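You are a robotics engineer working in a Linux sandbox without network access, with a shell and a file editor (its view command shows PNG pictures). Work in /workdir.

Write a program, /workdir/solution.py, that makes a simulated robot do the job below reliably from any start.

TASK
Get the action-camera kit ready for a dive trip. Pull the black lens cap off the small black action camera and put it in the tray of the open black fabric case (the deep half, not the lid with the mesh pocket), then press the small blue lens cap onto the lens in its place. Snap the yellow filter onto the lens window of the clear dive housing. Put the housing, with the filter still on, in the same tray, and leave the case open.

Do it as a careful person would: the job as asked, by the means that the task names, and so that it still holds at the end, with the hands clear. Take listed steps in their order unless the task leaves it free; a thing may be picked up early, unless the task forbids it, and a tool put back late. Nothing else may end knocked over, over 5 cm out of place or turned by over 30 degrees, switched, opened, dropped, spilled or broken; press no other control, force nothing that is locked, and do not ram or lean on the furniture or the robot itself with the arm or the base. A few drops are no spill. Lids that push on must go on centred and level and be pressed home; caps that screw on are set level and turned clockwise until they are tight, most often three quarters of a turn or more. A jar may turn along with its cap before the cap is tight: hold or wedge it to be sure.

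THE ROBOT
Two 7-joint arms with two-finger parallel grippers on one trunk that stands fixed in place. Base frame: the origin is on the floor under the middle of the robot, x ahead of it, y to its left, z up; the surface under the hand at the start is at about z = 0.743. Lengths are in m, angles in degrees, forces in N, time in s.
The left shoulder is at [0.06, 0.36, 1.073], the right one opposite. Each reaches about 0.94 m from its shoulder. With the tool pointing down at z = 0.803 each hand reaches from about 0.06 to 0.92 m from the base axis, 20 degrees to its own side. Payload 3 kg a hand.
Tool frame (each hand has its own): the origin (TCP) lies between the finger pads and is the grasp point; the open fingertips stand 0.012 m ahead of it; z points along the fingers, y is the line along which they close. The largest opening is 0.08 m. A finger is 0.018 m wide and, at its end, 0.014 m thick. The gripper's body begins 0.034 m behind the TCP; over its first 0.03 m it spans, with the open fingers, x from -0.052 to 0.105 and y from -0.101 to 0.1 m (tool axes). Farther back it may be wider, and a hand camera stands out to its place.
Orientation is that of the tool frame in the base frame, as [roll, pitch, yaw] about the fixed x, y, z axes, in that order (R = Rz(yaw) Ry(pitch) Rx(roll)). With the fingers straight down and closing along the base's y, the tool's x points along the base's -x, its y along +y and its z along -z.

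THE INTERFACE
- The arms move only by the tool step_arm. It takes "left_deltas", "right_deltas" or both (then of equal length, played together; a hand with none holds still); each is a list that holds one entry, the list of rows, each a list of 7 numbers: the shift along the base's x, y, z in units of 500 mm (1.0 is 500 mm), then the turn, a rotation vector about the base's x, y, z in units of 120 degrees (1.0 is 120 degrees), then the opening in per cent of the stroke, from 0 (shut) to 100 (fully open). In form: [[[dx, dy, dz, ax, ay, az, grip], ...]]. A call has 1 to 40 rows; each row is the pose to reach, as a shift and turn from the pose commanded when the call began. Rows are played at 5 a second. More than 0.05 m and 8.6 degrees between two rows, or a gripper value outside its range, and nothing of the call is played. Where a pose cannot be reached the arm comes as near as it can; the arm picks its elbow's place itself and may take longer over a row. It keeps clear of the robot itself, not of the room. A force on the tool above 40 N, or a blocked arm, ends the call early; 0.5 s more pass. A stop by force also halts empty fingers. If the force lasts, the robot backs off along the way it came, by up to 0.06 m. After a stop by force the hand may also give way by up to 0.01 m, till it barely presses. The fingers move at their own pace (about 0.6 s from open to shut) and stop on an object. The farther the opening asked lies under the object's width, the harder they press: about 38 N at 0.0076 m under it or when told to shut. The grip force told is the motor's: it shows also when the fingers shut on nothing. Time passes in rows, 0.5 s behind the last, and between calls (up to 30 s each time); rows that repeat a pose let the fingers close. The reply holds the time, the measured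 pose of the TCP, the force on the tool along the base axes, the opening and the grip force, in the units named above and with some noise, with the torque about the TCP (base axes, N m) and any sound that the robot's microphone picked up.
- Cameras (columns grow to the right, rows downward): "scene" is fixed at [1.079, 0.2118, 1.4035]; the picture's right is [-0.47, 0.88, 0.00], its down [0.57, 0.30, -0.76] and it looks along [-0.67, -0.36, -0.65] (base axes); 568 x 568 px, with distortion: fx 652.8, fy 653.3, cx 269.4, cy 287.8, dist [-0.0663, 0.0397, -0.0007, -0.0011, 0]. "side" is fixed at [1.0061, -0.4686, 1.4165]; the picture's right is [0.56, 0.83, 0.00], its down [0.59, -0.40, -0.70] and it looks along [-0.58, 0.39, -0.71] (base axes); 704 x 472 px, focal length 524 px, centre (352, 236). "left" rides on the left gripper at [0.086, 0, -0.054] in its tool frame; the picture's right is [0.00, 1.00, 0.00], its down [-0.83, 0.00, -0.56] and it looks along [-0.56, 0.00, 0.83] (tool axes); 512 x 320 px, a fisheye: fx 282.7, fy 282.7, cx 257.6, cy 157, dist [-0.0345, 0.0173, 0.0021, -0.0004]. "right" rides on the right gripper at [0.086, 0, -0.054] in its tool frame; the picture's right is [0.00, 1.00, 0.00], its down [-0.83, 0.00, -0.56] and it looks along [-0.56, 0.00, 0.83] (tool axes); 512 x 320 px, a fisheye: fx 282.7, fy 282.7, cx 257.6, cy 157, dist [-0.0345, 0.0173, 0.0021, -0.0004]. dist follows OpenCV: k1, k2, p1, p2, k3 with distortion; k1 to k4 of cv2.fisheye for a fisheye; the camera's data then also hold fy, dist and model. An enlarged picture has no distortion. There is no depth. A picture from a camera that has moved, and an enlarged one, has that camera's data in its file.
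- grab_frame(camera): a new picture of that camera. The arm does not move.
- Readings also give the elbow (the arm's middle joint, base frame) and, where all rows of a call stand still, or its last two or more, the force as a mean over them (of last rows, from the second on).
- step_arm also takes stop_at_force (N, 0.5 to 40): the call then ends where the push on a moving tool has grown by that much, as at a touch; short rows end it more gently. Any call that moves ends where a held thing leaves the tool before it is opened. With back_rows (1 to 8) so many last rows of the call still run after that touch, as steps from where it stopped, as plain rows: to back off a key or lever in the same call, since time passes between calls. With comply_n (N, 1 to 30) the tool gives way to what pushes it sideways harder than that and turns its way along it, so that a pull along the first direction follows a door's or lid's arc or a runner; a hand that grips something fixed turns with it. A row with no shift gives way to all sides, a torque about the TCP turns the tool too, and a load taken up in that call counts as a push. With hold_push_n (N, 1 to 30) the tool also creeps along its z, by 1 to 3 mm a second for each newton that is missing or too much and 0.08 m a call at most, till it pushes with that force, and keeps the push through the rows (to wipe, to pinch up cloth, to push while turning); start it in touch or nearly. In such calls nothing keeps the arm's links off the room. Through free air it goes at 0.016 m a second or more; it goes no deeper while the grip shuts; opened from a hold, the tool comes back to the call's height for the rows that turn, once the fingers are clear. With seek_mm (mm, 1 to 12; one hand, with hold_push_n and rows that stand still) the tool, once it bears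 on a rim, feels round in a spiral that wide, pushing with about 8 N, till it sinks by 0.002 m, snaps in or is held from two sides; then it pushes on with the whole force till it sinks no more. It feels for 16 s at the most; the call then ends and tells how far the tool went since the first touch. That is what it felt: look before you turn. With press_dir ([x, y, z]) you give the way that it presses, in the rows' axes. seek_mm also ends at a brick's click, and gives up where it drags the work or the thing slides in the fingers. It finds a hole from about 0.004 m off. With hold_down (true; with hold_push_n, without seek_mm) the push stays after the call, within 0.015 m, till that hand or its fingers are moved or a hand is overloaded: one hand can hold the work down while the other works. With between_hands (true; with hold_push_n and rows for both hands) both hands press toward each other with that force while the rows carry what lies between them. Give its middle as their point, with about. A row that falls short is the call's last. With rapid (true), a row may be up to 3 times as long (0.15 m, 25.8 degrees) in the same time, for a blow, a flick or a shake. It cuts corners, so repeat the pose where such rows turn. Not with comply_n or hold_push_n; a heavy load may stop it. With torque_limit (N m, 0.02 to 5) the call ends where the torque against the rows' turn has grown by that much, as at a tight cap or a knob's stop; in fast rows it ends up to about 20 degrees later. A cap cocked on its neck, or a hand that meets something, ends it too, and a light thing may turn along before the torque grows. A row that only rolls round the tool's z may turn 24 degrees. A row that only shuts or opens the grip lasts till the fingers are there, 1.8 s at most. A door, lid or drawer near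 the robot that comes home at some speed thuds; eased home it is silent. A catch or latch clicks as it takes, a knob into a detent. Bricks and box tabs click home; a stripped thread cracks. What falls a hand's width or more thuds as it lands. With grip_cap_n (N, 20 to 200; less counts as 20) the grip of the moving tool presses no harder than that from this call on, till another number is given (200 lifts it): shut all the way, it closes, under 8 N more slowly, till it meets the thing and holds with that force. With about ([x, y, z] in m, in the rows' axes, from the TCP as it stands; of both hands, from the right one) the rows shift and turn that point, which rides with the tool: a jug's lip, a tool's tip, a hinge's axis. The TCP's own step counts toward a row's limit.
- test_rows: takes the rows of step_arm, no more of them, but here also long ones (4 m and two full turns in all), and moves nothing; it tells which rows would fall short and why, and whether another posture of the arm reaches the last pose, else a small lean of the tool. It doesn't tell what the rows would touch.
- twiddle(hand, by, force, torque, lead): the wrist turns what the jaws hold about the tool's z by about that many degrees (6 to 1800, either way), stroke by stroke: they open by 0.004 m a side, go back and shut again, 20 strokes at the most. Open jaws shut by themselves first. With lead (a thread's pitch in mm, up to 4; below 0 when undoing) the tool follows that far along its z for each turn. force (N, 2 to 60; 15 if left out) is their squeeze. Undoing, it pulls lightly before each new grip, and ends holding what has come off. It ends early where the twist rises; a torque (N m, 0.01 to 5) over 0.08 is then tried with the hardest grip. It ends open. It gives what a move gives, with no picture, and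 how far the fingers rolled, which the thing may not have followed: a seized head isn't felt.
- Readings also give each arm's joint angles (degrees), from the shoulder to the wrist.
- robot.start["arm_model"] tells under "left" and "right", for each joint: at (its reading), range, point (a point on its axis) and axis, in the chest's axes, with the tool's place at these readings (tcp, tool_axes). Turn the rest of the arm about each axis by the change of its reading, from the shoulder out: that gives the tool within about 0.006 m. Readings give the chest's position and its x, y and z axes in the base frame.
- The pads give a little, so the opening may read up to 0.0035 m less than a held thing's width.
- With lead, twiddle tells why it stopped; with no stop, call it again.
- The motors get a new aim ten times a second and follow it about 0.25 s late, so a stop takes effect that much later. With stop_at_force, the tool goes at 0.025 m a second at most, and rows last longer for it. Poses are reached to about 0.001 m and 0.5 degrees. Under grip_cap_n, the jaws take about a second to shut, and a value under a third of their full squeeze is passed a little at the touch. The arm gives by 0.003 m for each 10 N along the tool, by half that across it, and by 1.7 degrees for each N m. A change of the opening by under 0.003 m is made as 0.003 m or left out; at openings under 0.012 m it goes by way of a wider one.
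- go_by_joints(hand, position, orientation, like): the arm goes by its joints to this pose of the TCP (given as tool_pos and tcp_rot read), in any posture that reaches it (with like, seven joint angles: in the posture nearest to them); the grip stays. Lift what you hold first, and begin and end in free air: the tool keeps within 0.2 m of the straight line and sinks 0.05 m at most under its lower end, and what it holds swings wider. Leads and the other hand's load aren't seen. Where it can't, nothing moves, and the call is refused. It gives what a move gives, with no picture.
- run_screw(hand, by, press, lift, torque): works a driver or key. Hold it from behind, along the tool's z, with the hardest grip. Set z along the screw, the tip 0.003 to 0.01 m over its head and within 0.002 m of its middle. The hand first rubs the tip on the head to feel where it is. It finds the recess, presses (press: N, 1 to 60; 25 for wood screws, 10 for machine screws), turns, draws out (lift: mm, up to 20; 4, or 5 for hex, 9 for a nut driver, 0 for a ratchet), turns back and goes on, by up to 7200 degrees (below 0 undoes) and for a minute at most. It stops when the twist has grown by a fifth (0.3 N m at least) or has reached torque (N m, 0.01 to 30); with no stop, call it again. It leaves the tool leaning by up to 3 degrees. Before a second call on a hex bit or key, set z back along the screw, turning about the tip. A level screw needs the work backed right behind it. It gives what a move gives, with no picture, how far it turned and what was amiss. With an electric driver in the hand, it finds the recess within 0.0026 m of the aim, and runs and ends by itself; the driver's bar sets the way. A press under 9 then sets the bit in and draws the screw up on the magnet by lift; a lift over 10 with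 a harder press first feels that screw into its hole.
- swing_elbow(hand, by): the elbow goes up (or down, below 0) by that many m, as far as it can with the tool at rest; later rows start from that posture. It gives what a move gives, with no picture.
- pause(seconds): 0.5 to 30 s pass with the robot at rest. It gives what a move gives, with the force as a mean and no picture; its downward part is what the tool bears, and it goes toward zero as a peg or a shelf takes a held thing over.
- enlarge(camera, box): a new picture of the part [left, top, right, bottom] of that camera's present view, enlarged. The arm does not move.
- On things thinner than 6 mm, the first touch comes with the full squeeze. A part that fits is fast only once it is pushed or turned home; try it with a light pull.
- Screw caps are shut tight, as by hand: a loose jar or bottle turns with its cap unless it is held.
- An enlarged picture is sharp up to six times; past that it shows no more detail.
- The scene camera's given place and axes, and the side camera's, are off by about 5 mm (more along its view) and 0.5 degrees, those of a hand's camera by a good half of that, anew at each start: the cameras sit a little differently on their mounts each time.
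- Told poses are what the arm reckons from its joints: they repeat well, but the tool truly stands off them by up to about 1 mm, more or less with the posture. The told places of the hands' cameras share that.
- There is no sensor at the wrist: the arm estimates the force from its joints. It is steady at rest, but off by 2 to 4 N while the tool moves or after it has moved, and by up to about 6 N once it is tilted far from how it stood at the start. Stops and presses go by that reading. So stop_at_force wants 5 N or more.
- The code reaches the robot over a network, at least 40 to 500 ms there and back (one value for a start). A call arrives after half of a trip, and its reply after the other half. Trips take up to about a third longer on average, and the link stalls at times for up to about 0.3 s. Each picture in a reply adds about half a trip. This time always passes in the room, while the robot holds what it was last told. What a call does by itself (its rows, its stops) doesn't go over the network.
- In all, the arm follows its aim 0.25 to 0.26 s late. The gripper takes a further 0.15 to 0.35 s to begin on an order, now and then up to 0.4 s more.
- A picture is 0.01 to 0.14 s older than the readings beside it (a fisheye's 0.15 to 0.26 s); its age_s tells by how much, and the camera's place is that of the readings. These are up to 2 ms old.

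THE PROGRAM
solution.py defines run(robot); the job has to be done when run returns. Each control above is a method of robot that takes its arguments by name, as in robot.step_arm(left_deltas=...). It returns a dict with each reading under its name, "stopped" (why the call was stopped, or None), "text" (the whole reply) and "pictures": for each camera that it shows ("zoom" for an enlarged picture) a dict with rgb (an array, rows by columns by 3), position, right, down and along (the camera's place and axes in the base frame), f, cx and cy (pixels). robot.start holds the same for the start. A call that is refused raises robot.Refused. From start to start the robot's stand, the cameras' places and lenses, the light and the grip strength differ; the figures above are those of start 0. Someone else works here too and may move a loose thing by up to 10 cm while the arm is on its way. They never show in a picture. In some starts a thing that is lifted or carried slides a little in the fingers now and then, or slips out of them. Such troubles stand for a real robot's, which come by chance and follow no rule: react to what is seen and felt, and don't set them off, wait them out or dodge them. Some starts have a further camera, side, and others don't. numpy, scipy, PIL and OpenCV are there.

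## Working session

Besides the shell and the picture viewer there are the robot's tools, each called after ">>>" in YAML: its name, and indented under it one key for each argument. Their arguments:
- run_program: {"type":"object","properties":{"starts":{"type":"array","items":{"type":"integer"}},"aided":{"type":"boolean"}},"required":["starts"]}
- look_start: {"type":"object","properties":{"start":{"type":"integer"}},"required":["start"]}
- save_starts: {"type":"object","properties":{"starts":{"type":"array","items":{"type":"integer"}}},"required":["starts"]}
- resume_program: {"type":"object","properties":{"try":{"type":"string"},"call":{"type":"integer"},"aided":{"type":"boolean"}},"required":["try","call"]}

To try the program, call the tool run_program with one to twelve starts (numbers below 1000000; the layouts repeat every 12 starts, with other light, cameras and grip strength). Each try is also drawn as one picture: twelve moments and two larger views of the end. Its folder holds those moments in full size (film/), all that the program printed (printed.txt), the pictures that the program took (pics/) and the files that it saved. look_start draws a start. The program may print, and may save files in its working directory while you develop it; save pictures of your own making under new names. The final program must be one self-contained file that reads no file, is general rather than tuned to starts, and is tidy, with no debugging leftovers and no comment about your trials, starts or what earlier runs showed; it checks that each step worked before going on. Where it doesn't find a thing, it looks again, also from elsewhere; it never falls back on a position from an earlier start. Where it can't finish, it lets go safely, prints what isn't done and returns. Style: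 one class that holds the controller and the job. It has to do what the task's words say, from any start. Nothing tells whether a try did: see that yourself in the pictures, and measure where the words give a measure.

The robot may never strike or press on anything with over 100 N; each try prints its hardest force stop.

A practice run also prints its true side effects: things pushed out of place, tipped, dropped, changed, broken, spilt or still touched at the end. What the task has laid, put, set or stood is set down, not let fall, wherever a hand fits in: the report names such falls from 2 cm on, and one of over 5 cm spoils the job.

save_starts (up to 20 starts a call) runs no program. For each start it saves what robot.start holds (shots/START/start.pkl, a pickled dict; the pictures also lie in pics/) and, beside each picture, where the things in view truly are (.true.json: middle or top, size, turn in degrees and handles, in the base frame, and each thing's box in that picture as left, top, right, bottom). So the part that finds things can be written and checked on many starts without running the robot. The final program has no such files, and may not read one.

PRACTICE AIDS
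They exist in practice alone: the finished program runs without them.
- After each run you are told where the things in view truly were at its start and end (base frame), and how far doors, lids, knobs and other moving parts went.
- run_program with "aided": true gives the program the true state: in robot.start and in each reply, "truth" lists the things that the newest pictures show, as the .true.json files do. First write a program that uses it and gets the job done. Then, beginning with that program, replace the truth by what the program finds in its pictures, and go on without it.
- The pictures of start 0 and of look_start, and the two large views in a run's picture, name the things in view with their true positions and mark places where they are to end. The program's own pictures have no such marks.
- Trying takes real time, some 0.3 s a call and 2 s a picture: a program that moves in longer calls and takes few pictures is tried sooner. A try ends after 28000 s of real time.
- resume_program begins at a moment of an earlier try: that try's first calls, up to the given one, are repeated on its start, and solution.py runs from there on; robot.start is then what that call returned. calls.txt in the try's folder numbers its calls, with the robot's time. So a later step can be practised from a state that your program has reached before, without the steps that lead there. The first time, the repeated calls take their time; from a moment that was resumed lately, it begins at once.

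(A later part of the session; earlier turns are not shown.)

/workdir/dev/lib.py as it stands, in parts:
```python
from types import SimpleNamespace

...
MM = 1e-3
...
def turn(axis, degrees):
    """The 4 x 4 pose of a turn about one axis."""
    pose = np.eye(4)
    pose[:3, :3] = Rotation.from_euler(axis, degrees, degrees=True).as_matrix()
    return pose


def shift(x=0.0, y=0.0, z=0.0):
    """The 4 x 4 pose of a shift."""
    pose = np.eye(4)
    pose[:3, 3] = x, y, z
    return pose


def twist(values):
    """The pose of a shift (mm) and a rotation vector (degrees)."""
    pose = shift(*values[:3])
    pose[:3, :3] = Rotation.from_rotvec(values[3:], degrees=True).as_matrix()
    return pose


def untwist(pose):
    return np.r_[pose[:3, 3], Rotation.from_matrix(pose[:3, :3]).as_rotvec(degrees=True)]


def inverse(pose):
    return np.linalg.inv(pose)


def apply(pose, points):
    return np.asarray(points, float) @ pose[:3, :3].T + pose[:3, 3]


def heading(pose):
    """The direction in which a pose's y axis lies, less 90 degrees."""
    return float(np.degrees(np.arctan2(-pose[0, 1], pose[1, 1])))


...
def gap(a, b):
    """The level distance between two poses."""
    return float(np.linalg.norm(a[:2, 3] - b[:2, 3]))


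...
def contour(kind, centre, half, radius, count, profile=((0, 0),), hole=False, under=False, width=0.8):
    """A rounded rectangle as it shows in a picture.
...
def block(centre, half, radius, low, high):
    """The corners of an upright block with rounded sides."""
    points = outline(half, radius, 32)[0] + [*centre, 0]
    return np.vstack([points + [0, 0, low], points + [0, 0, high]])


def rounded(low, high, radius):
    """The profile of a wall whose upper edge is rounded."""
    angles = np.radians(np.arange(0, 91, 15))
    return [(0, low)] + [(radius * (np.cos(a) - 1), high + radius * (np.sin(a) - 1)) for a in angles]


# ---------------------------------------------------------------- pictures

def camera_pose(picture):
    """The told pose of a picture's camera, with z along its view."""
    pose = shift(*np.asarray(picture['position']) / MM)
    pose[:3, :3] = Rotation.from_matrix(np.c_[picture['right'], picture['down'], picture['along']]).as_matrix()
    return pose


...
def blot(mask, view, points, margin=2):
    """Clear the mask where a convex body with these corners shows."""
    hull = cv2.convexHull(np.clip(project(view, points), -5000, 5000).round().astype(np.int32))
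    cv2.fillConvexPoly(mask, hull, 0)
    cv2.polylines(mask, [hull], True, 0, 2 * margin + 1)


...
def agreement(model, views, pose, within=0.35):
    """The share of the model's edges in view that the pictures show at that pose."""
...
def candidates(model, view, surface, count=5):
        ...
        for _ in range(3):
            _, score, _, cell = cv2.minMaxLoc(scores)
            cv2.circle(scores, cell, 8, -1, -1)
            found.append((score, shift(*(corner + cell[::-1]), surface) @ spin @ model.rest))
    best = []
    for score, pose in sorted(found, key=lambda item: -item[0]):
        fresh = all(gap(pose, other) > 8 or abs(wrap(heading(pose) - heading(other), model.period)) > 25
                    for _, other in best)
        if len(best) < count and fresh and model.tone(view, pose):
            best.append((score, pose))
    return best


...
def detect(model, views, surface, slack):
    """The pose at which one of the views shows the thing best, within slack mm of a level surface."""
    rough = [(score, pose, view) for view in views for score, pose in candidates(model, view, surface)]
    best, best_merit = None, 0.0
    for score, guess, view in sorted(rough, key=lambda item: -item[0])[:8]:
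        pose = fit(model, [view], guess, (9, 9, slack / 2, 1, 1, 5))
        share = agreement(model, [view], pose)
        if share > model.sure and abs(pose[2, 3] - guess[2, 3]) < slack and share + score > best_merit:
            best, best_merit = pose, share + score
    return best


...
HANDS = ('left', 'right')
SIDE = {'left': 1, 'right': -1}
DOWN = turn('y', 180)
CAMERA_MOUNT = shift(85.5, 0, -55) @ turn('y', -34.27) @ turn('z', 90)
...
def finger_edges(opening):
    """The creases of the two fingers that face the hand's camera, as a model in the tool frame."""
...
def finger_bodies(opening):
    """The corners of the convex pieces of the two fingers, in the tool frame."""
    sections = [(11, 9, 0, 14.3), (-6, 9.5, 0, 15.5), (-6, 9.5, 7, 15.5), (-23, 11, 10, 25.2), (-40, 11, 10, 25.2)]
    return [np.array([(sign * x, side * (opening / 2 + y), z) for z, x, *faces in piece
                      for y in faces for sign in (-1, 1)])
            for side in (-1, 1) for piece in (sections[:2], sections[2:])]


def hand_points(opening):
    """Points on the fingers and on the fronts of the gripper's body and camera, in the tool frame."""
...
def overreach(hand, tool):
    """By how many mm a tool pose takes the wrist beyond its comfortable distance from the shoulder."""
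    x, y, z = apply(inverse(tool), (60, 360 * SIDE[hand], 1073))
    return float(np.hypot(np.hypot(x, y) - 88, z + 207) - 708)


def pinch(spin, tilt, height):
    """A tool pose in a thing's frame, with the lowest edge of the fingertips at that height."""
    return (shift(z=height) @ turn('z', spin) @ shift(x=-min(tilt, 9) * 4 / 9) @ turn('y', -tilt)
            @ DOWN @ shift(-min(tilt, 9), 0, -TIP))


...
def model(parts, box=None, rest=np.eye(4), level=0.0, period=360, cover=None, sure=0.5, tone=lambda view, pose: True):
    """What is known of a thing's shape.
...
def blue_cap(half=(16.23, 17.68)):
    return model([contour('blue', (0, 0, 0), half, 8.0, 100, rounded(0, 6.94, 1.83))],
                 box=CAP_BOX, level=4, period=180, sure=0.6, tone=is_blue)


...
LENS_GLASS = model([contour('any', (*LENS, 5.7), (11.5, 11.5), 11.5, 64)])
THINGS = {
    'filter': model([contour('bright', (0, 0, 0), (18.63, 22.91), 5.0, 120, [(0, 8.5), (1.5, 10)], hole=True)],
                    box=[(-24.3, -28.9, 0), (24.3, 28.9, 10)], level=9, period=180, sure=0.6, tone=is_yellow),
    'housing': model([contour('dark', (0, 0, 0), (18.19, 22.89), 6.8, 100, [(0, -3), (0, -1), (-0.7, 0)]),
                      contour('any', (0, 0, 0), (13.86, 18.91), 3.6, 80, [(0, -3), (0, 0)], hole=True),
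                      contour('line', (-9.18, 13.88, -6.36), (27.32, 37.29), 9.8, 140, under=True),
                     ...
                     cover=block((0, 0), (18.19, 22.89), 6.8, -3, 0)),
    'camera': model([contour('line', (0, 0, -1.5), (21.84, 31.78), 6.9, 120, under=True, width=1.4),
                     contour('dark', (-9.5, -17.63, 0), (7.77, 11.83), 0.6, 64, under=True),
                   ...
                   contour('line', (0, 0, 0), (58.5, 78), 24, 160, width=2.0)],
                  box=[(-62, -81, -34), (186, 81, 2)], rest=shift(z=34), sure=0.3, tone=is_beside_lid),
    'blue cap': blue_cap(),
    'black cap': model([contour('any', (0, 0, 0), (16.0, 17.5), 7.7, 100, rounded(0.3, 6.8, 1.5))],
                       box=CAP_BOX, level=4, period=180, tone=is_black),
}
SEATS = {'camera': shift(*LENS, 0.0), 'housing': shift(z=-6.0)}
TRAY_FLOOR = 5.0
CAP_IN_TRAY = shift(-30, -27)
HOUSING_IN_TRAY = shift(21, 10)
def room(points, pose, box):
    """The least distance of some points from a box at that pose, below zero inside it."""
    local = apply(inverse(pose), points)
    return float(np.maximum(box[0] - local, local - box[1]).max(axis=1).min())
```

View /workdir/dev/out/a.png

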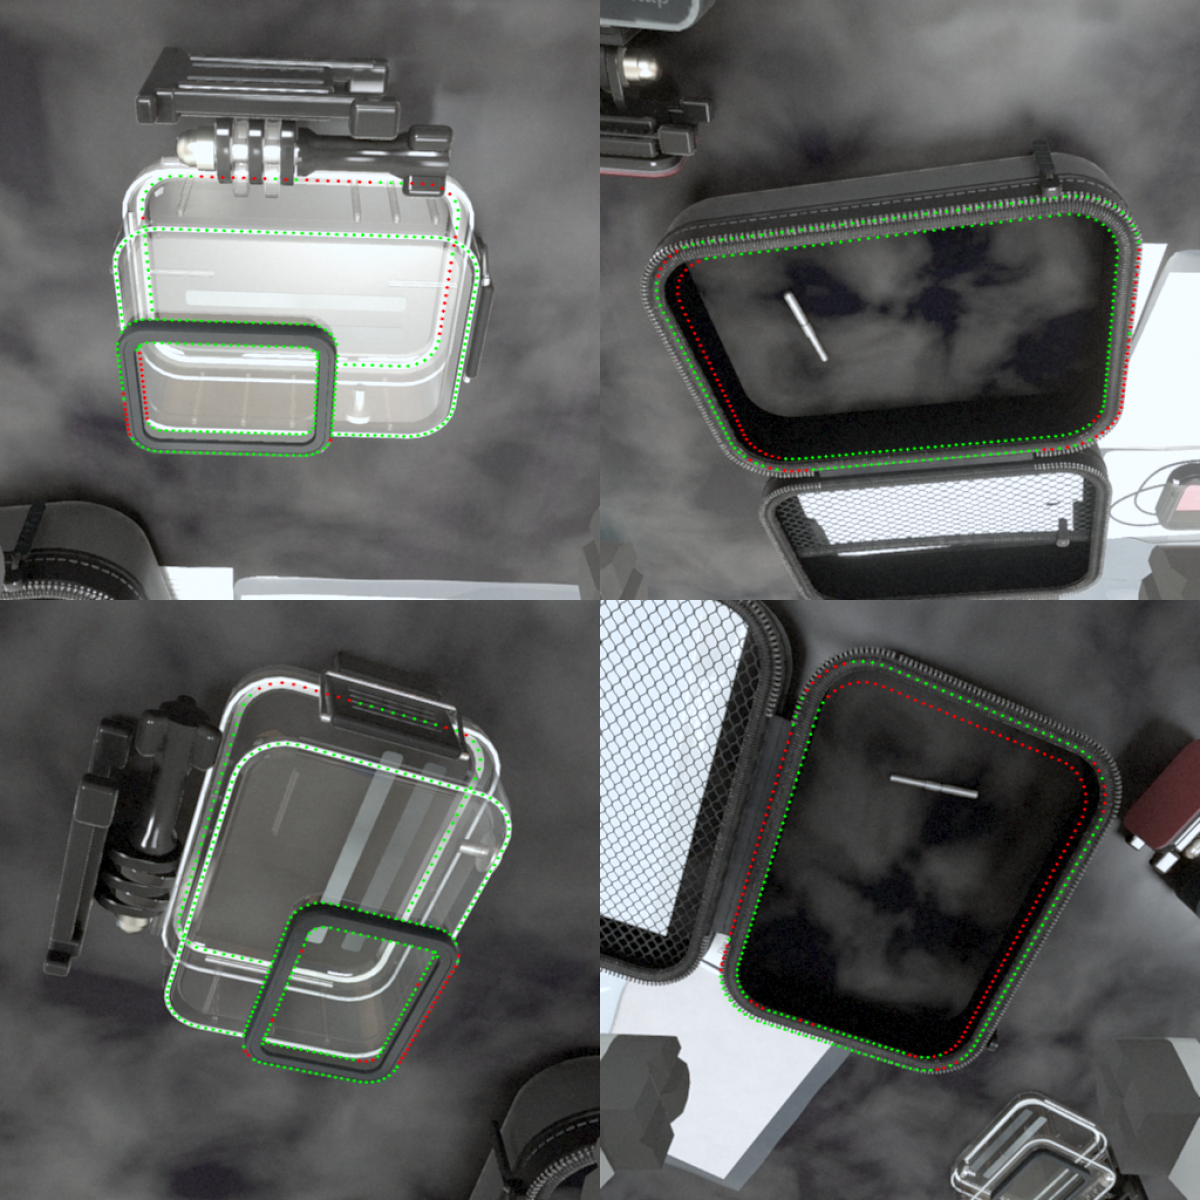

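```bash
cd /workdir && python3 - <<'EOF'
s=open('dev/lib.py').read()
a=s.index("    'housing': model("); b=s.index("    'camera': model(")
s=s[:a]+"""    'housing': model([contour('dark', (0, 0, 0), (18.0, 23.0), 6.7, 100, [(0, -2.5), (0, -0.5), (-0.4, 0)]),
                      contour('any', (0, 0, 0), (13.9, 19.05), 3.3, 80, [(0, -3), (0, 0)], hole=True),
                      contour('line', (-9, 14, -8), (27.3, 37.3), 9.8, 140, under=True),
                      contour('line', (-9, 14.2, -33.9), (26.8, 37.0), 8.9, 60, under=True)],
                     box=[(-63, -28, -39), (26, 58, 0)], rest=shift(z=39), level=-6,
                     cover=block((0, 0), (18, 23), 6.7, -3, 0)),
"""+s[b:]
s=s.replace("""(16.0, 17.5), 7.7, 100, rounded(0.3, 6.8, 1.5)""","""(16.05, 17.6), 7.8, 100, rounded(0.3, 6.95, 1.3)""")
s=s.replace("box=[(-62, -81, -34), (186, 81, 2)], rest=shift(z=34)","box=[(-62, -81, -36), (186, 81, 1)], rest=shift(z=36)")
s=s.replace("'housing': shift(z=-6.0)}","'housing': shift(z=-7.0)}")
s=s.replace("""    for score, guess, view in sorted(rough, key=lambda item: -item[0])[:8]:
        pose = fit(model, [view], guess, (9, 9, slack / 2, 1, 1, 5))
        share = agreement(model, [view], pose)
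        if share > model.sure and abs(pose[2, 3] - guess[2, 3]) < slack and share + score > best_merit:
            best, best_merit = pose, share + score
""","""    for score, guess, view in sorted(rough, key=lambda item: -item[0])[:6]:
        sight = guess[:3, 3] - view.pose[:3, 3]
        for rise in np.linspace(-slack, slack, 2 * round(slack / 7) + 3)[1:-1]:
            pose = fit(model, [view], shift(*sight * rise / sight[2]) @ guess, (5, 5, 3, 0.5, 0.5, 5))
            share = agreement(model, [view], pose)
            if share > model.sure and abs(pose[2, 3] - guess[2, 3]) < slack and share + score > best_merit:
                best, best_merit = pose, share + score
""")
s=s.replace("if len(best) < count and fresh and model.tone(view, pose):","if score > 0.3 and len(best) < count and fresh and model.tone(view, pose):")
open('dev/lib.py','w').write(s)
EOF
cat > dev/job.py <<'EOF'


class DiveKit:
    """The controller of the two arms, and the job."""

    def __init__(self, robot):
        self.robot = robot
        self.readings = robot.start
        self.heard = ''
        self.opening = {hand: self.width(hand) for hand in HANDS}
        self.told_mount = {hand: inverse(self.tool(hand)) @ camera_pose(robot.start['pictures'][hand])
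                           for hand in HANDS}
        self.mount = dict(self.told_mount)
        self.table = 743.0
        self.at = {}
        self.held = None

    # ------------------------------------------------------------ moving

    def tool(self, hand):
        pose = shift(*np.asarray(self.readings[f'{hand}_tool_pos']) / MM)
        pose[:3, :3] = Rotation.from_euler('xyz', self.readings[f'{hand}_tcp_rot'], degrees=True).as_matrix()
        return pose

    def width(self, hand):
        return self.readings[f'{hand}_grip_width'] / MM

    def force(self, hand):
        return np.asarray(self.readings[f'{hand}_force'], float)

    def play(self, hand, steps, **options):
        """Play shifts and turns (mm, degrees) from the present aim; tell whether they were stopped."""
        grip = float(np.clip(self.opening[hand] / 0.8, 0, 100))
        rows = [(np.asarray(step) / [500, 500, 500, 120, 120, 120]).tolist() + [grip] for step in steps]
        self.readings = self.robot.step_arm(**{f'{hand}_deltas': [rows]}, **options)
        self.heard += ' '.join(line for line in self.readings['text'].splitlines() if 'heard' in line)
        return bool(self.readings['stopped'])

    def jaws(self, hand, opening):
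        self.opening[hand] = opening
        self.play(hand, np.zeros((3, 6)))

    def nudge(self, hand, offset, pace=10.0, **options):
        """Shift a hand by so many mm, at pace mm a row; tell whether it was stopped."""
        count = int(np.clip(np.ceil(np.linalg.norm(offset) / pace), 1, 38))
        shares = np.minimum(np.arange(1, count + 3) / count, 1)
        return self.play(hand, shares[:, None] * np.r_[offset, 0, 0, 0], **options)

    def glide(self, hand, goal, pace=None, **options):
        """Move a hand straight to a pose, its heading never passing 180 degrees; tell whether it was stopped."""
        start = self.tool(hand)
        offset = goal[:3, 3] - start[:3, 3]
        spin = heading(goal) - heading(start)
        rest = untwist(inverse(turn('z', spin) @ start) @ goal) * [0, 0, 0, 1, 1, 1]
        pace = pace or (25 if self.held else 45)
        count = int(np.clip(np.ceil(max(np.linalg.norm(offset) / pace, (abs(spin) + np.linalg.norm(rest)) / 7.5)), 1, 39))
        steps = []
        for share in np.minimum(np.arange(1, count + 2) / count, 1):
            turned = turn('z', share * spin) @ start @ twist(share * rest) @ inverse(start)
            steps.append(np.r_[share * offset, untwist(turned)[3:]])
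        return self.play(hand, steps, **options)

    def move(self, hand, goal, within=3.0, pace=None):
        """Move a hand through free air to a pose, correcting till it is within so many mm."""
        for _ in range(6):
            error = untwist(inverse(goal) @ self.tool(hand))
            if max(np.linalg.norm(error[:3]), np.linalg.norm(error[3:])) < within:
                return
            if self.glide(hand, goal, pace):
                raise RuntimeError(f'the {hand} hand was stopped: {self.readings["stopped"]}')
        if np.linalg.norm(self.tool(hand)[:3, 3] - goal[:3, 3]) > 3:
            raise RuntimeError(f'the {hand} hand does not get to where it is needed')

    def travel(self, hand, goal, floor=90.0):
        """Go to a pose by a way that stays at least floor mm above the table."""
        def lifted(pose):
            return shift(z=max(self.table + floor - pose[2, 3], 0)) @ pose
        if gap(self.tool(hand), goal) > 5 or abs(heading(self.tool(hand)) - heading(goal)) > 5:
            self.move(hand, lifted(self.tool(hand)))
            self.move(hand, lifted(goal))
        self.move(hand, goal)

    def park(self, hand):
        self.travel(hand, shift(400, 500 * SIDE[hand], self.table + 230) @ DOWN)

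    def make_way(self, hand):
        self.park(HANDS[1 - HANDS.index(hand)])

    # ------------------------------------------------------------ seeing

    def enlarge(self, hand, box):
        return self.robot.enlarge(camera=hand, box=[int(edge) for edge in box])['pictures']['zoom']

    def calibrate(self, hand):
        """Find how a hand's camera sits on its mount from the look of the fingers, shut and open."""
        self.jaws(hand, 0)
        pictures = [self.enlarge(hand, (166, 200, 346, 320))]
        self.jaws(hand, 80)
        pictures += [self.enlarge(hand, (45, 205, 165, 320)), self.enlarge(hand, (347, 205, 467, 320))]
        told = self.told_mount[hand]
        views = [make_view(picture, told) for picture in pictures]
        fingers = model(finger_edges(79.9).parts + finger_edges(-2.06).parts)
        tries = [fit(fingers, views, shift(*told[:3, :3] @ offset), (9, 9, 9, 0.01, 0.01, 0.01), (6, 4, 3, 2, 1))
                 for offset in np.vstack([np.zeros(3), np.diag([4, 4, 9]), -np.diag([4, 4, 9])])]
        pose = max(tries, key=lambda pose: agreement(fingers, views, pose))
        pose = fit(fingers, views, pose, (3, 3, 3, 1, 1, 1), (1, 0.5, 0.3, 0.3))
        if agreement(fingers, views, pose) < 0.6:
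            return False
        self.mount[hand] = inverse(pose) @ told
        return True

    def photograph(self, hand, point, radius):
        """A view from a hand's camera of what lies within radius mm of a point, less the fingers."""
        lens = self.robot.start['pictures'][hand]
        size = np.array(lens['rgb'].shape[1::-1])
        ray = apply(inverse(self.tool(hand) @ self.mount[hand]), point)
        aside = np.hypot(*ray[:2]) + 1e-9
        half = np.clip(lens['f'] * np.arctan(radius / np.linalg.norm(ray)), 45, size.min() / 2)
        middle = np.array([lens['cx'], lens['cy']]) + lens['f'] * np.arctan2(aside, ray[2]) * ray[:2] / aside
        middle = np.clip(middle, half, size - half)
        picture = self.enlarge(hand, np.r_[middle - half, middle + half])
        tool = camera_pose(picture) @ inverse(self.told_mount[hand])
        view = make_view(picture, tool @ self.mount[hand])
        view.tool = tool
        for piece in finger_bodies(self.width(hand)):
            blot(view.clear, view, apply(tool, piece))
        return view

    def look(self, hand, point, radius, distance, yaw=0.0):
        """Take a hand's camera to about that distance from a point, and photograph the point."""
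        goal = shift(*point) @ turn('z', yaw) @ shift(85 - 0.5 * distance, 0, 0.87 * distance - 55) @ DOWN
        inward = np.array([60, 360 * SIDE[hand], goal[2, 3]]) - goal[:3, 3]
        while overreach(hand, goal) > 0:
            goal = shift(*inward / 200) @ goal
        self.travel(hand, goal)
        return self.photograph(hand, point, radius)

    def overview(self, spot):
        """A wide view of the table round a spot, by the nearer hand."""
        hand = 'left' if spot[1] > 0 else 'right'
        self.make_way(hand)
        return self.look(hand, (*spot, self.table), 150, 310)

    def survey(self):
        """Calibrate the hands' cameras, look over the table and note where everything is."""
        for hand in HANDS:
            for spot in ((560, 300), (620, 220), (520, 380)):
                self.travel(hand, shift(spot[0], spot[1] * SIDE[hand], self.table + 200) @ DOWN)
                if self.calibrate(hand):
                    break
        views = [self.overview(spot) for spot in SURVEY_SPOTS]
        heights = []
        for name, thing in THINGS.items():
            pose = None if name == 'black cap' else detect(thing, views, self.table, 9 if heights else 28)
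            if pose is not None:
                self.at[name] = pose
                heights.append(pose[2, 3] - thing.rest[2, 3])
                self.table = float(np.median(heights))

    def search(self, name):
        """Look over the whole table for a thing, beginning where it was last seen."""
        last = self.at[name][:2, 3] if name in self.at else np.mean(SURVEY_SPOTS, axis=0)
        for spot in sorted(SEARCH_SPOTS, key=lambda spot: np.linalg.norm(spot - last)):
            pose = detect(THINGS[name], [self.overview(spot)], self.table, 10)
            if pose is not None:
                return pose
        raise RuntimeError(f'the {name} is not to be seen')

    def locate(self, hand, name):
        """Measure a thing's pose from two sides, searching for it if it has gone; give the two views."""
        thing = THINGS[name]
        radius = max(np.linalg.norm(part.points[:, :2], axis=1).max() for part in thing.parts)
        for yaw in (0, 20, -20):
            if name in self.at:
                self.make_way(hand)
                wide = self.look(hand, self.at[name][:3, 3], radius + 30, 140 + radius, yaw - 40 * SIDE[hand])
                pose = detect(thing, [wide], self.table, 9)
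                if pose is not None:
                    views = [wide, self.look(hand, pose[:3, 3], radius + 8, 110 + radius, yaw)]
                    self.at[name] = pose = fit(thing, views, pose, (3, 3, 3, 1, 1, 3), (2, 1.2, 0.8, 0.6))
                    if min(agreement(thing, [view], pose, 0.6) for view in views) > thing.sure:
                        return views
            self.at[name] = self.search(name)
        raise RuntimeError(f'the {name} is not seen clearly')

    # ------------------------------------------------------------ handling

    def clearance(self, tool, opening, ignored):
        """The room (mm) between a hand at that pose and the things that aren't ignored."""
        points = apply(tool, hand_points(opening))
        return min([room(points, pose, THINGS[name].box) for name, pose in self.at.items() if name not in ignored],
                   default=np.inf)

    def plan(self, name, goals, hands=HANDS, ignored=()):
        """Choose the hand, the grasp and the one of the goals that are best for carrying a thing."""
        options = []
        for hand, goal, spin, tilt in product(hands, goals, (0, 90, 180, 270), range(0, 21, 4)):
            grasp = pinch(spin, tilt, 1.0)
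            width = 2 * THINGS[name].box[1, 0 if spin % 180 else 1]
            ends = [self.at[name] @ grasp, goal @ grasp]
            if all(overreach(hand, end) < 0 and -110 < SIDE[hand] * heading(end) < 70 for end in ends):
                tight = max(6 - min(self.clearance(end, width + 12, (name, *ignored)) for end in ends), 0)
                cost = (tilt + 10 * tight + 0.1 * sum(abs(heading(end)) for end in ends) + 0.1 * (spin % 180)
                        + 0.02 * max(overreach(hand, end) for end in ends))
                options.append(SimpleNamespace(name=name, hand=hand, grasp=grasp, width=width, goal=goal, cost=cost))
        if not options:
            raise RuntimeError(f'no arm reaches far enough to carry the {name}')
        return min(options, key=lambda option: option.cost)

    def take(self, plan):
        """Grip a thing as planned."""
        hand, thing, pose = plan.hand, THINGS[plan.name], self.at[plan.name]
        goal = pose @ plan.grasp
        self.opening[hand] = plan.width + 12
        self.travel(hand, shift(z=45) @ goal)
        if self.glide(hand, shift(z=2) @ goal, 5, stop_at_force=9):
            raise RuntimeError(f'something is in the way to the {plan.name}')
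        self.move(hand, goal, 0.5)
        view = self.photograph(hand, pose[:3, 3], 40)
        self.at[plan.name] = seen = fit(thing, [view], pose, (2, 2, 0.5, 0.3, 0.3, 2))
        if agreement(thing, [view], seen) < 0.8 * thing.sure:
            raise RuntimeError(f'the {plan.name} is not between the fingers')
        self.jaws(hand, plan.width - SOFT_SQUEEZE if plan.name == 'blue cap' else 0)
        self.held = SimpleNamespace(name=plan.name, hand=hand, pose=inverse(view.tool) @ seen, width=plan.width)
        if self.width(hand) < plan.width - 10:
            raise RuntimeError(f'the fingers missed the {plan.name}')

    def release(self, up=(0, 0, 30)):
        """Open the hand just enough to free what it holds, and draw it back."""
        held, self.held = self.held, None
        self.at[held.name] = self.tool(held.hand) @ held.pose
        self.jaws(held.hand, held.width + 4)
        self.nudge(held.hand, up)

    def set_down(self, goal, floor):
        """Carry the held thing to a pose, lower it till it rests, and let go."""
        hand = self.held.hand
        tool = goal @ inverse(self.held.pose)
        above = shift(z=self.table + floor - tool[2, 3]) @ tool
        self.travel(hand, above, floor)
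        self.move(hand, above, 0.6)
        if not self.glide(hand, shift(z=3) @ tool, 4, stop_at_force=7):
            self.nudge(hand, (0, 0, -9), 1, stop_at_force=5)
        if self.tool(hand)[2, 3] > tool[2, 3] + 4:
            raise RuntimeError(f'something lies where the {self.held.name} is to go')
        self.nudge(hand, (0, 0, 2))
        self.release()

    def free_spot(self):
        """A pose on the bare table, among the things and in reach of both arms, for the held thing."""
        held = self.held
        others = {name: pose for name, pose in self.at.items() if name != held.name}
        hull = cv2.convexHull(np.float32([pose[:2, 3] for pose in self.at.values()]))
        here = self.tool(held.hand) @ held.pose
        options = []
        for x, y, spin in product(range(-200, 201, 20), range(-300, 301, 20), range(-120, 121, 30)):
            spot = shift(here[0, 3] + x, here[1, 3] + y, self.table) @ turn('z', heading(here) + spin)
            tool = spot @ inverse(held.pose)
            if overreach(held.hand, tool) < 0 and -110 < SIDE[held.hand] * heading(tool) < 40:
                outside = max(-cv2.pointPolygonTest(hull, spot[:2, 3].tolist(), True), 0)
                crowded = max(50 - min(room([spot[:3, 3]], pose, THINGS[name].box) for name, pose in others.items()), 0)
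                tight = max(8 - self.clearance(tool, held.width + 4, (held.name,)), 0)
                far = max(0, *(overreach(hand, spot @ DOWN) for hand in HANDS))
                options.append((outside + 2 * crowded + 10 * tight + far + 0.1 * np.hypot(x, y), spot))
        return min(options, key=lambda option: option[0])[1]

    def press(self, hand, top, opening):
        """Press with the fingertips on a level of a thing till it clicks; tell whether it did."""
        self.opening[hand] = opening
        self.travel(hand, top @ shift(z=-20))
        self.move(hand, top @ shift(z=-2), 0.4)
        self.heard, idle = '', self.force(hand)
        for _ in range(16):
            self.nudge(hand, 2 * top[:3, 2], 1)
            if 'click' in self.heard or (idle - self.force(hand)) @ top[:3, 2] > 34:
                break
        self.nudge(hand, -50 * top[:3, 2])
        return 'click' in self.heard

    # ------------------------------------------------------------ the job

    def pull_cap(self):
        """Pull the black cap off with the left hand while the right holds the camera down."""
        views = self.locate('right', 'camera')
        if agreement(LENS_GLASS, views, self.at['camera'], 0.6) > 0.7:
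            return
        cap = self.at['camera'] @ SEATS['camera']
        up = cap[:3, 2]
        hold = cap @ shift(-2, -31) @ turn('z', 90) @ turn('y', -38) @ DOWN @ shift(-7, 47, -11)
        self.opening['right'] = 80
        self.travel('right', shift(*25 * up) @ hold)
        self.glide('right', shift(*4 * up) @ hold, 5, stop_at_force=8)
        self.nudge('right', -14 * up, 1.5, stop_at_force=6)
        grasp = pinch(-90, 18, 0.3)
        self.opening['left'] = 45
        self.travel('left', cap @ shift(0, 60, 50) @ grasp)
        self.move('left', cap @ shift(0, 8, 20) @ grasp, 1)
        view = self.photograph('left', self.at['camera'][:3, 3], 45)
        self.at['camera'] = fit(THINGS['camera'], [view], self.at['camera'], (3, 3, 0.7, 0.2, 0.2, 3))
        cap = self.at['camera'] @ SEATS['camera']
        self.move('left', cap @ shift(z=3) @ grasp, 0.5, 5)
        self.nudge('left', -3 * up)
        self.play('right', np.zeros((5, 6)), hold_push_n=26, hold_down=True, press_dir=(-up).tolist())
        self.jaws('left', 0)
        self.held = SimpleNamespace(name='black cap', hand='left', pose=inverse(grasp), width=33)
        self.heard = ''
        for _ in range(16):
            self.nudge('left', 1.5 * up, 1)
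            if 'pop' in self.heard or (self.tool('left') @ self.held.pose - cap)[:3, 3] @ up > 6:
                break
        self.nudge('left', cap[:3, :3] @ (0, 1, 7))
        self.nudge('left', cap[:3, :3] @ (0, 25, 10))
        self.nudge('right', cap[:3, :3] @ (0, 0, 25))
        self.nudge('right', cap[:3, :3] @ (0, -40, 30), 25)
        self.park('right')
        self.set_down(self.free_spot(), 60)

    def stow_cap(self):
        self.locate('right', 'case')
        self.locate('right', 'black cap')
        spot = self.at['case'] @ inverse(THINGS['case'].rest) @ CAP_IN_TRAY
        spot = shift(*spot[:2, 3], self.table + TRAY_FLOOR) @ turn('z', heading(spot))
        plan = self.plan('black cap', [spot @ turn('z', spin) for spin in (0, 90, 180, 270)], ('right',), ('case',))
        self.take(plan)
        self.set_down(plan.goal, 60)

    def mate(self, hand, name, base):
        self.locate(hand, base)
        self.locate(hand, name)
        seats = [SEATS[base] @ turn('z', spin) for spin in (0, 180)]
        plan = self.plan(name, [self.at[base] @ seat for seat in seats], (hand,), (base,))
        seat = inverse(self.at[base]) @ plan.goal
        self.take(plan)
        held = self.held
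        part = THINGS[name]
        if name == 'blue cap':
            part = blue_cap((16.23, self.width(hand) / 2 + 0.5))
        for back, rise in ((25, 22), (12, 34), (0, 10)):
            tool = self.at[base] @ seat @ shift(z=rise) @ inverse(held.pose) @ shift(x=-back)
            self.travel(hand, tool, 60)
            self.move(hand, tool, 0.2)
            view = self.photograph(hand, apply(self.at[base] @ seat, (0, 0, 10)), 50)
            seen = fit(part, [view], view.tool @ held.pose, (3, 1, 2, 1, 5, 1))
            held.pose = inverse(view.tool) @ seen
            blot(view.clear, view, apply(seen, block((0, 0), part.box[1, :2], 8, 0, part.box[1, 2])), 4)
            if back:
                self.at[base] = fit(THINGS[base], [view], self.at[base], (2, 2, 0.7, 0.2, 0.2, 2))
        tool = self.at[base] @ seat @ inverse(held.pose)
        up = self.at[base][:3, 2]
        self.move(hand, shift(*9 * up) @ tool, 0.2)
        self.heard = ''
        for _ in range(9 if name == 'blue cap' else 14):
            self.nudge(hand, -up)
            if 'click' in self.heard:
                break
        self.photograph(hand, apply(self.at[base] @ seat, (0, 0, 10)), 50)
        if name == 'filter':
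            self.nudge(hand, 3 * up)
        self.release((0, 0, 50))
        self.photograph(hand, apply(self.at[base] @ seat, (0, 0, 10)), 50)
        top = self.at[base] @ SEATS[base] @ pinch(0, 0, part.box[1, 2] + 4)
        self.press(hand, top, 0 if name == 'blue cap' else 36)
        self.photograph(hand, apply(self.at[base] @ seat, (0, 0, 10)), 50)
        self.at[name] = self.at[base] @ seat

    def stow_housing(self):
        self.locate('right', 'case')
        spot = self.at['case'] @ HOUSING_IN_TRAY
        spot = shift(*spot[:2, 3], self.table + TRAY_FLOOR) @ turn('z', heading(spot)) @ THINGS['housing'].rest
        plan = self.plan('filter', [spot @ inverse(self.at['housing']) @ self.at['filter']], HANDS, ('housing', 'case', 'black cap'))
        self.make_way(plan.hand)
        self.take(plan)
        self.set_down(plan.goal, 92)
        self.locate('right', 'case')

    def run(self):
        self.survey()
        self.pull_cap()
        self.stow_cap()
        self.mate('right', 'blue cap', 'camera')
        self.mate('left', 'filter', 'housing')
        self.stow_housing()
        for hand in HANDS:
            self.park(hand)


def run(robot):
    DiveKit(robot).run()
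EOF
python3 - <<'EOF'
s=open('/workdir/dev/lib.py').read()
s=s.replace("from types import","from itertools import product\nfrom types import")
s=s.replace("TRAY_FLOOR = 5.0\n","""SURVEY_SPOTS = [(580, 260), (580, 90), (740, 60), (740, -140), (580, -70), (580, -230)]
SEARCH_SPOTS = list(product((500, 640, 780), (-375, -225, -75, 75, 225, 375)))
SOFT_SQUEEZE = 6.0
TRAY_FLOOR = 5.0
""")
open('/workdir/dev/lib.py','w').write(s)
EOF
cat > dev/debug.py <<'EOF'


# ---- debug wrapper
import pickle, traceback, time
np.set_printoptions(suppress=True, precision=2, linewidth=200)
_depth = [0]; _n = [0]; _calls = [0]; _quiet = [0]
def log(*a):
    with open('log.txt', 'a') as f: print('  ' * _depth[0] + ' '.join(str(x) for x in a), file=f)
def _p(T):
    if T is None: return 'None'
    return '(%.2f %.2f %.2f | h%.2f t%.2f,%.2f)' % (*T[:3, 3], heading(T), *np.degrees(np.arcsin(T[2, :2].clip(-1, 1))))
def _s(x):
    if isinstance(x, np.ndarray) and x.shape == (4, 4): return _p(x)
    if isinstance(x, SimpleNamespace): return 'ns(' + ','.join(f'{k}={_s(v)}' for k, v in vars(x).items() if k in ('name', 'hand', 'grasp', 'goal', 'cost', 'id')) + ')'
    if isinstance(x, (list, tuple)): return '[' + ','.join(_s(v) for v in x[:6]) + ']'
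    if callable(x): return getattr(x, '__name__', 'fn')
    return str(x)[:70]
def _name(m):
    return next((k for k, v in list(THINGS.items()) + list(globals().items()) if v is m), 'model')
def _wrap(name):
    fn = getattr(DiveKit, name)
    def w(self, *a, **k):
        log('>', name, *[_s(x) for x in a]); _depth[0] += 1
        try: r = fn(self, *a, **k)
        except Exception as e:
            log('!!', type(e).__name__, e); raise
        finally: _depth[0] -= 1
        if r is not None: log('<', name, _s(r))
        if name == 'survey': log('table', self.table, {k: _p(v) for k, v in self.at.items()})
        if name == 'calibrate': log('mount', untwist(inverse(CAMERA_MOUNT) @ self.mount[a[0]]))
        return r
    w.__name__ = name
    setattr(DiveKit, name, w)
for _k, _v in list(vars(DiveKit).items()):
    if callable(_v) and _k not in ('__init__', 'tool', 'width', 'force', 'play', 'jaws', 'nudge', 'glide', 'move', 'travel', 'park', 'make_way', 'enlarge', 'photograph', 'look', 'overview', 'clearance', 'run', 'crowding', 'in_tray', 'on_base'): _wrap(_k)
_play = DiveKit.play
def play(self, hand, steps, **o):
    r = _play(self, hand, steps, **o); _calls[0] += 1; R = self.readings
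    extra = [l for l in R['text'].split('\n') if l.strip() and not l.startswith(('t:', 'left_', 'right_', 'chest', 'left joints', 'right joints'))]
    log(f'#{_calls[0]} t{R["t"]:.0f}', hand[0], np.asarray(steps[-1]).round(1), *(o.keys()), '->', _p(self.tool(hand)), 'F', R[hand + '_force'], 'w%.1f/%.0f' % (self.width(hand), self.opening[hand]), 'g', R[hand + '_finger_force'], R['stopped'] or '', *[e[:160] for e in extra if 'mean' not in e])
    return r
DiveKit.play = play
_enl = DiveKit.enlarge
def enl(self, *a):
    _calls[0] += 1; return _enl(self, *a)
DiveKit.enlarge = enl
_photo = DiveKit.photograph
def photo(self, hand, *a, **k):
    v = _photo(self, hand, *a, **k); v.id = _n[0]; _n[0] += 1
    pickle.dump(dict(png=cv2.imencode('.png', _raw[0]['rgb'])[1], f=v.f, cx=v.centre[0], cy=v.centre[1], pose=v.pose, tool=v.tool, width=self.width(hand), at=dict(self.at), table=self.table, hand=hand, held=self.held), open(f'v{v.id:03d}.pkl', 'wb'))
    log(f'#{_calls[0]} view', v.id, hand)
    return v
DiveKit.photograph = photo
_raw = [None]; _mv = make_view
def make_view(picture, pose):
    _raw[0] = picture; return _mv(picture, pose)
_fit, _detect = fit, detect
def fit(m, views, guess, *a, **k):
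    p = _fit(m, views, guess, *a, **k)
    if not _quiet[0] and hasattr(views[0], 'id'): log('fit', _name(m), [v.id for v in views], _p(p), 'd', untwist(inverse(guess) @ p), 'agree', [round(agreement(m, [v], p), 2) for v in views])
    return p
def detect(m, views, *a, **k):
    _quiet[0] += 1; t = time.process_time(); p = _detect(m, views, *a, **k); _quiet[0] -= 1
    log('detect', _name(m), [v.id for v in views], _p(p), '' if p is None else [round(agreement(m, [v], p), 2) for v in views], '%.1fs' % (time.process_time() - t))
    return p
def run(robot):
    try: DiveKit(robot).run()
    except Exception:
        log(traceback.format_exc()); print(traceback.format_exc()[-400:])
EOF
cat > dev/build.sh <<'EOF'
cd /workdir; if [ "$1" = final ]; then cat dev/lib.py dev/job.py > solution.py; else cat dev/lib.py dev/job.py dev/debug.py $1 > solution.py; fi; python3 -c "import solution"
EOF
sh dev/build.sh && python3 -c "
import sys; sys.path.insert(0,'dev')
from lib import *
print(CAMERA_MOUNT.round(3)); print(apply(pinch(0,18,0),[(9,0,12),(0,0,12),(-9,0,12)]))"
```

```text
[[  0.     -0.826  -0.563  85.5  ]
 [  1.      0.      0.      0.   ]
 [  0.     -0.563   0.826 -55.   ]
 [  0.      0.      0.      1.   ]]
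[[-4.          0.          0.        ]
 [ 4.55950865  0.          2.78115295]
 [13.11901729  0.          5.5623059 ]]
```

>>> run_program:
  starts: [0]
  aided: true

```text
start 0: the program ran to its end; ended at 156 s after 84 calls; force stops 0; side effects: lens cap is still touched; picture: runs/008_start0/film.png
truly, at the start (base frame, m): action camera middle [0.615, -0.221, 0.76], turned -95.0 degrees; clear dive housing middle [0.59, -0.021, 0.766], turned -92.0 degrees; black storage case tray top [0.746, -0.141, 0.748], turned -82.0 degrees; yellow dive filter middle [0.593, 0.119, 0.748], turned -92.0 degrees; camera record button middle [0.59, -0.236, 0.756], slid to -0.0 (shut 0.0, open 0.001); housing thumb screw middle [0.561, -0.006, 0.759], turned to 0.0 degrees (shut 0.0, open 180.0); housing latch middle [0.6, 0.021, 0.756], turned to -0.0 degrees (shut 0.0, open 80.0); black lens cap middle [0.608, -0.205, 0.774], turned -95.0 degrees; camera power button middle [0.623, -0.243, 0.771], slid to -0.0 (shut 0.0, open 0.001); camera battery door middle [0.612, -0.255, 0.757], turned to 0.2 degrees (shut 0.0, open 90.0); housing buckle middle [0.549, -0.03, 0.759], turned to 0.0 degrees (shut 0.0, open -50.0); blue lens cap middle [0.505, -0.118, 0.747], turned -92.0 degrees; housing record button middle [0.631, -0.005, 0.759], slid to -0.0 (shut 0.0, open 0.003); mount thumb screw middle [0.648, -0.247, 0.76], turned to 0.0 degrees (shut 0.0, open 180.0); housing back door middle [0.598, -0.021, 0.745], turned to -0.0 degrees (shut 0.0, open 150.0); tilting camera mount middle [0.647, -0.224, 0.76], turned -95.0 degrees
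truly, at the end (base frame, m): action camera middle [0.616, -0.219, 0.76], turned -94.0 degrees; clear dive housing middle [0.59, -0.021, 0.766], turned -92.0 degrees; black storage case tray top [0.746, -0.141, 0.748], turned -82.0 degrees; black lens cap middle [0.568, -0.119, 0.747], turned 26.0 degrees; blue lens cap middle [0.505, -0.118, 0.747], turned -92.0 degrees; housing buckle middle [0.549, -0.03, 0.759], turned to 0.0 degrees (shut 0.0, open -50.0); housing back door middle [0.598, -0.021, 0.745], turned to -0.0 degrees (shut 0.0, open 150.0); black storage case zip middle [0.676, -0.099, 0.77], slid to 0.0 (shut 0.104, open 0.0); housing thumb screw middle [0.561, -0.006, 0.759], turned to 0.0 degrees (shut 0.0, open 180.0); camera record button middle [0.591, -0.235, 0.756], slid to -0.0 (shut 0.0, open 0.001); tilting camera mount middle [0.648, -0.221, 0.76], turned -94.0 degrees; housing record button middle [0.631, -0.005, 0.759], slid to -0.0 (shut 0.0, open 0.003); camera power button middle [0.624, -0.241, 0.771], slid to -0.0 (shut 0.0, open 0.001); mount buckle middle [0.663, -0.224, 0.761], turned to 0.1 degrees (shut 0.0, open 50.0); camera battery door middle [0.613, -0.253, 0.757], turned to 0.2 degrees (shut 0.0, open 90.0); housing latch middle [0.6, 0.021, 0.756], turned to -0.0 degrees (shut 0.0, open 80.0)
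truly, parts that move: camera record button slides from 0 (shut) to 1 (open) mm: -0 at the start, -0 to -0 on the way, -0 at the end; housing thumb screw turns from 0 (shut) to 180 (open) degrees: 0 at the start, 0 to 0 on the way, 0 at the end; housing latch turns from 0 (shut) to 80 (open) degrees: -0 at the start, -0 to -0 on the way, -0 at the end; camera power button slides from 0 (shut) to 1 (open) mm: -0 at the start, -0 to -0 on the way, -0 at the end; camera battery door turns from 0 (shut) to 90 (open) degrees: 0.2 at the start, 0.2 to 0.2 on the way, 0.2 at the end; housing buckle turns from 0 (shut) to -50 (open) degrees: 0 at the start, 0 to 0 on the way, 0 at the end; housing record button slides from 0 (shut) to 3 (open) mm: -0 at the start, -0 to -0 on the way, -0 at the end; mount thumb screw turns from 0 (shut) to 180 (open) degrees: 0 at the start, 0 to 0 on the way, 0 at the end
 in w
    try: r = fn(self, *a, **k)
             ~~^^^^^^^^^^^^^^^
  File "solution.py", line 783, in stow_cap
    self.take(plan)
    ~~~~~~~~~^^^^^^
  File "solution.py", line 871, in w
    try: r = fn(self, *a, **k)
             ~~^^^^^^^^^^^^^^^
  File "solution.py", line 685, in take
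    raise RuntimeError(f'the fingers missed the {plan.name}')
RuntimeError: the fingers missed the black cap
```

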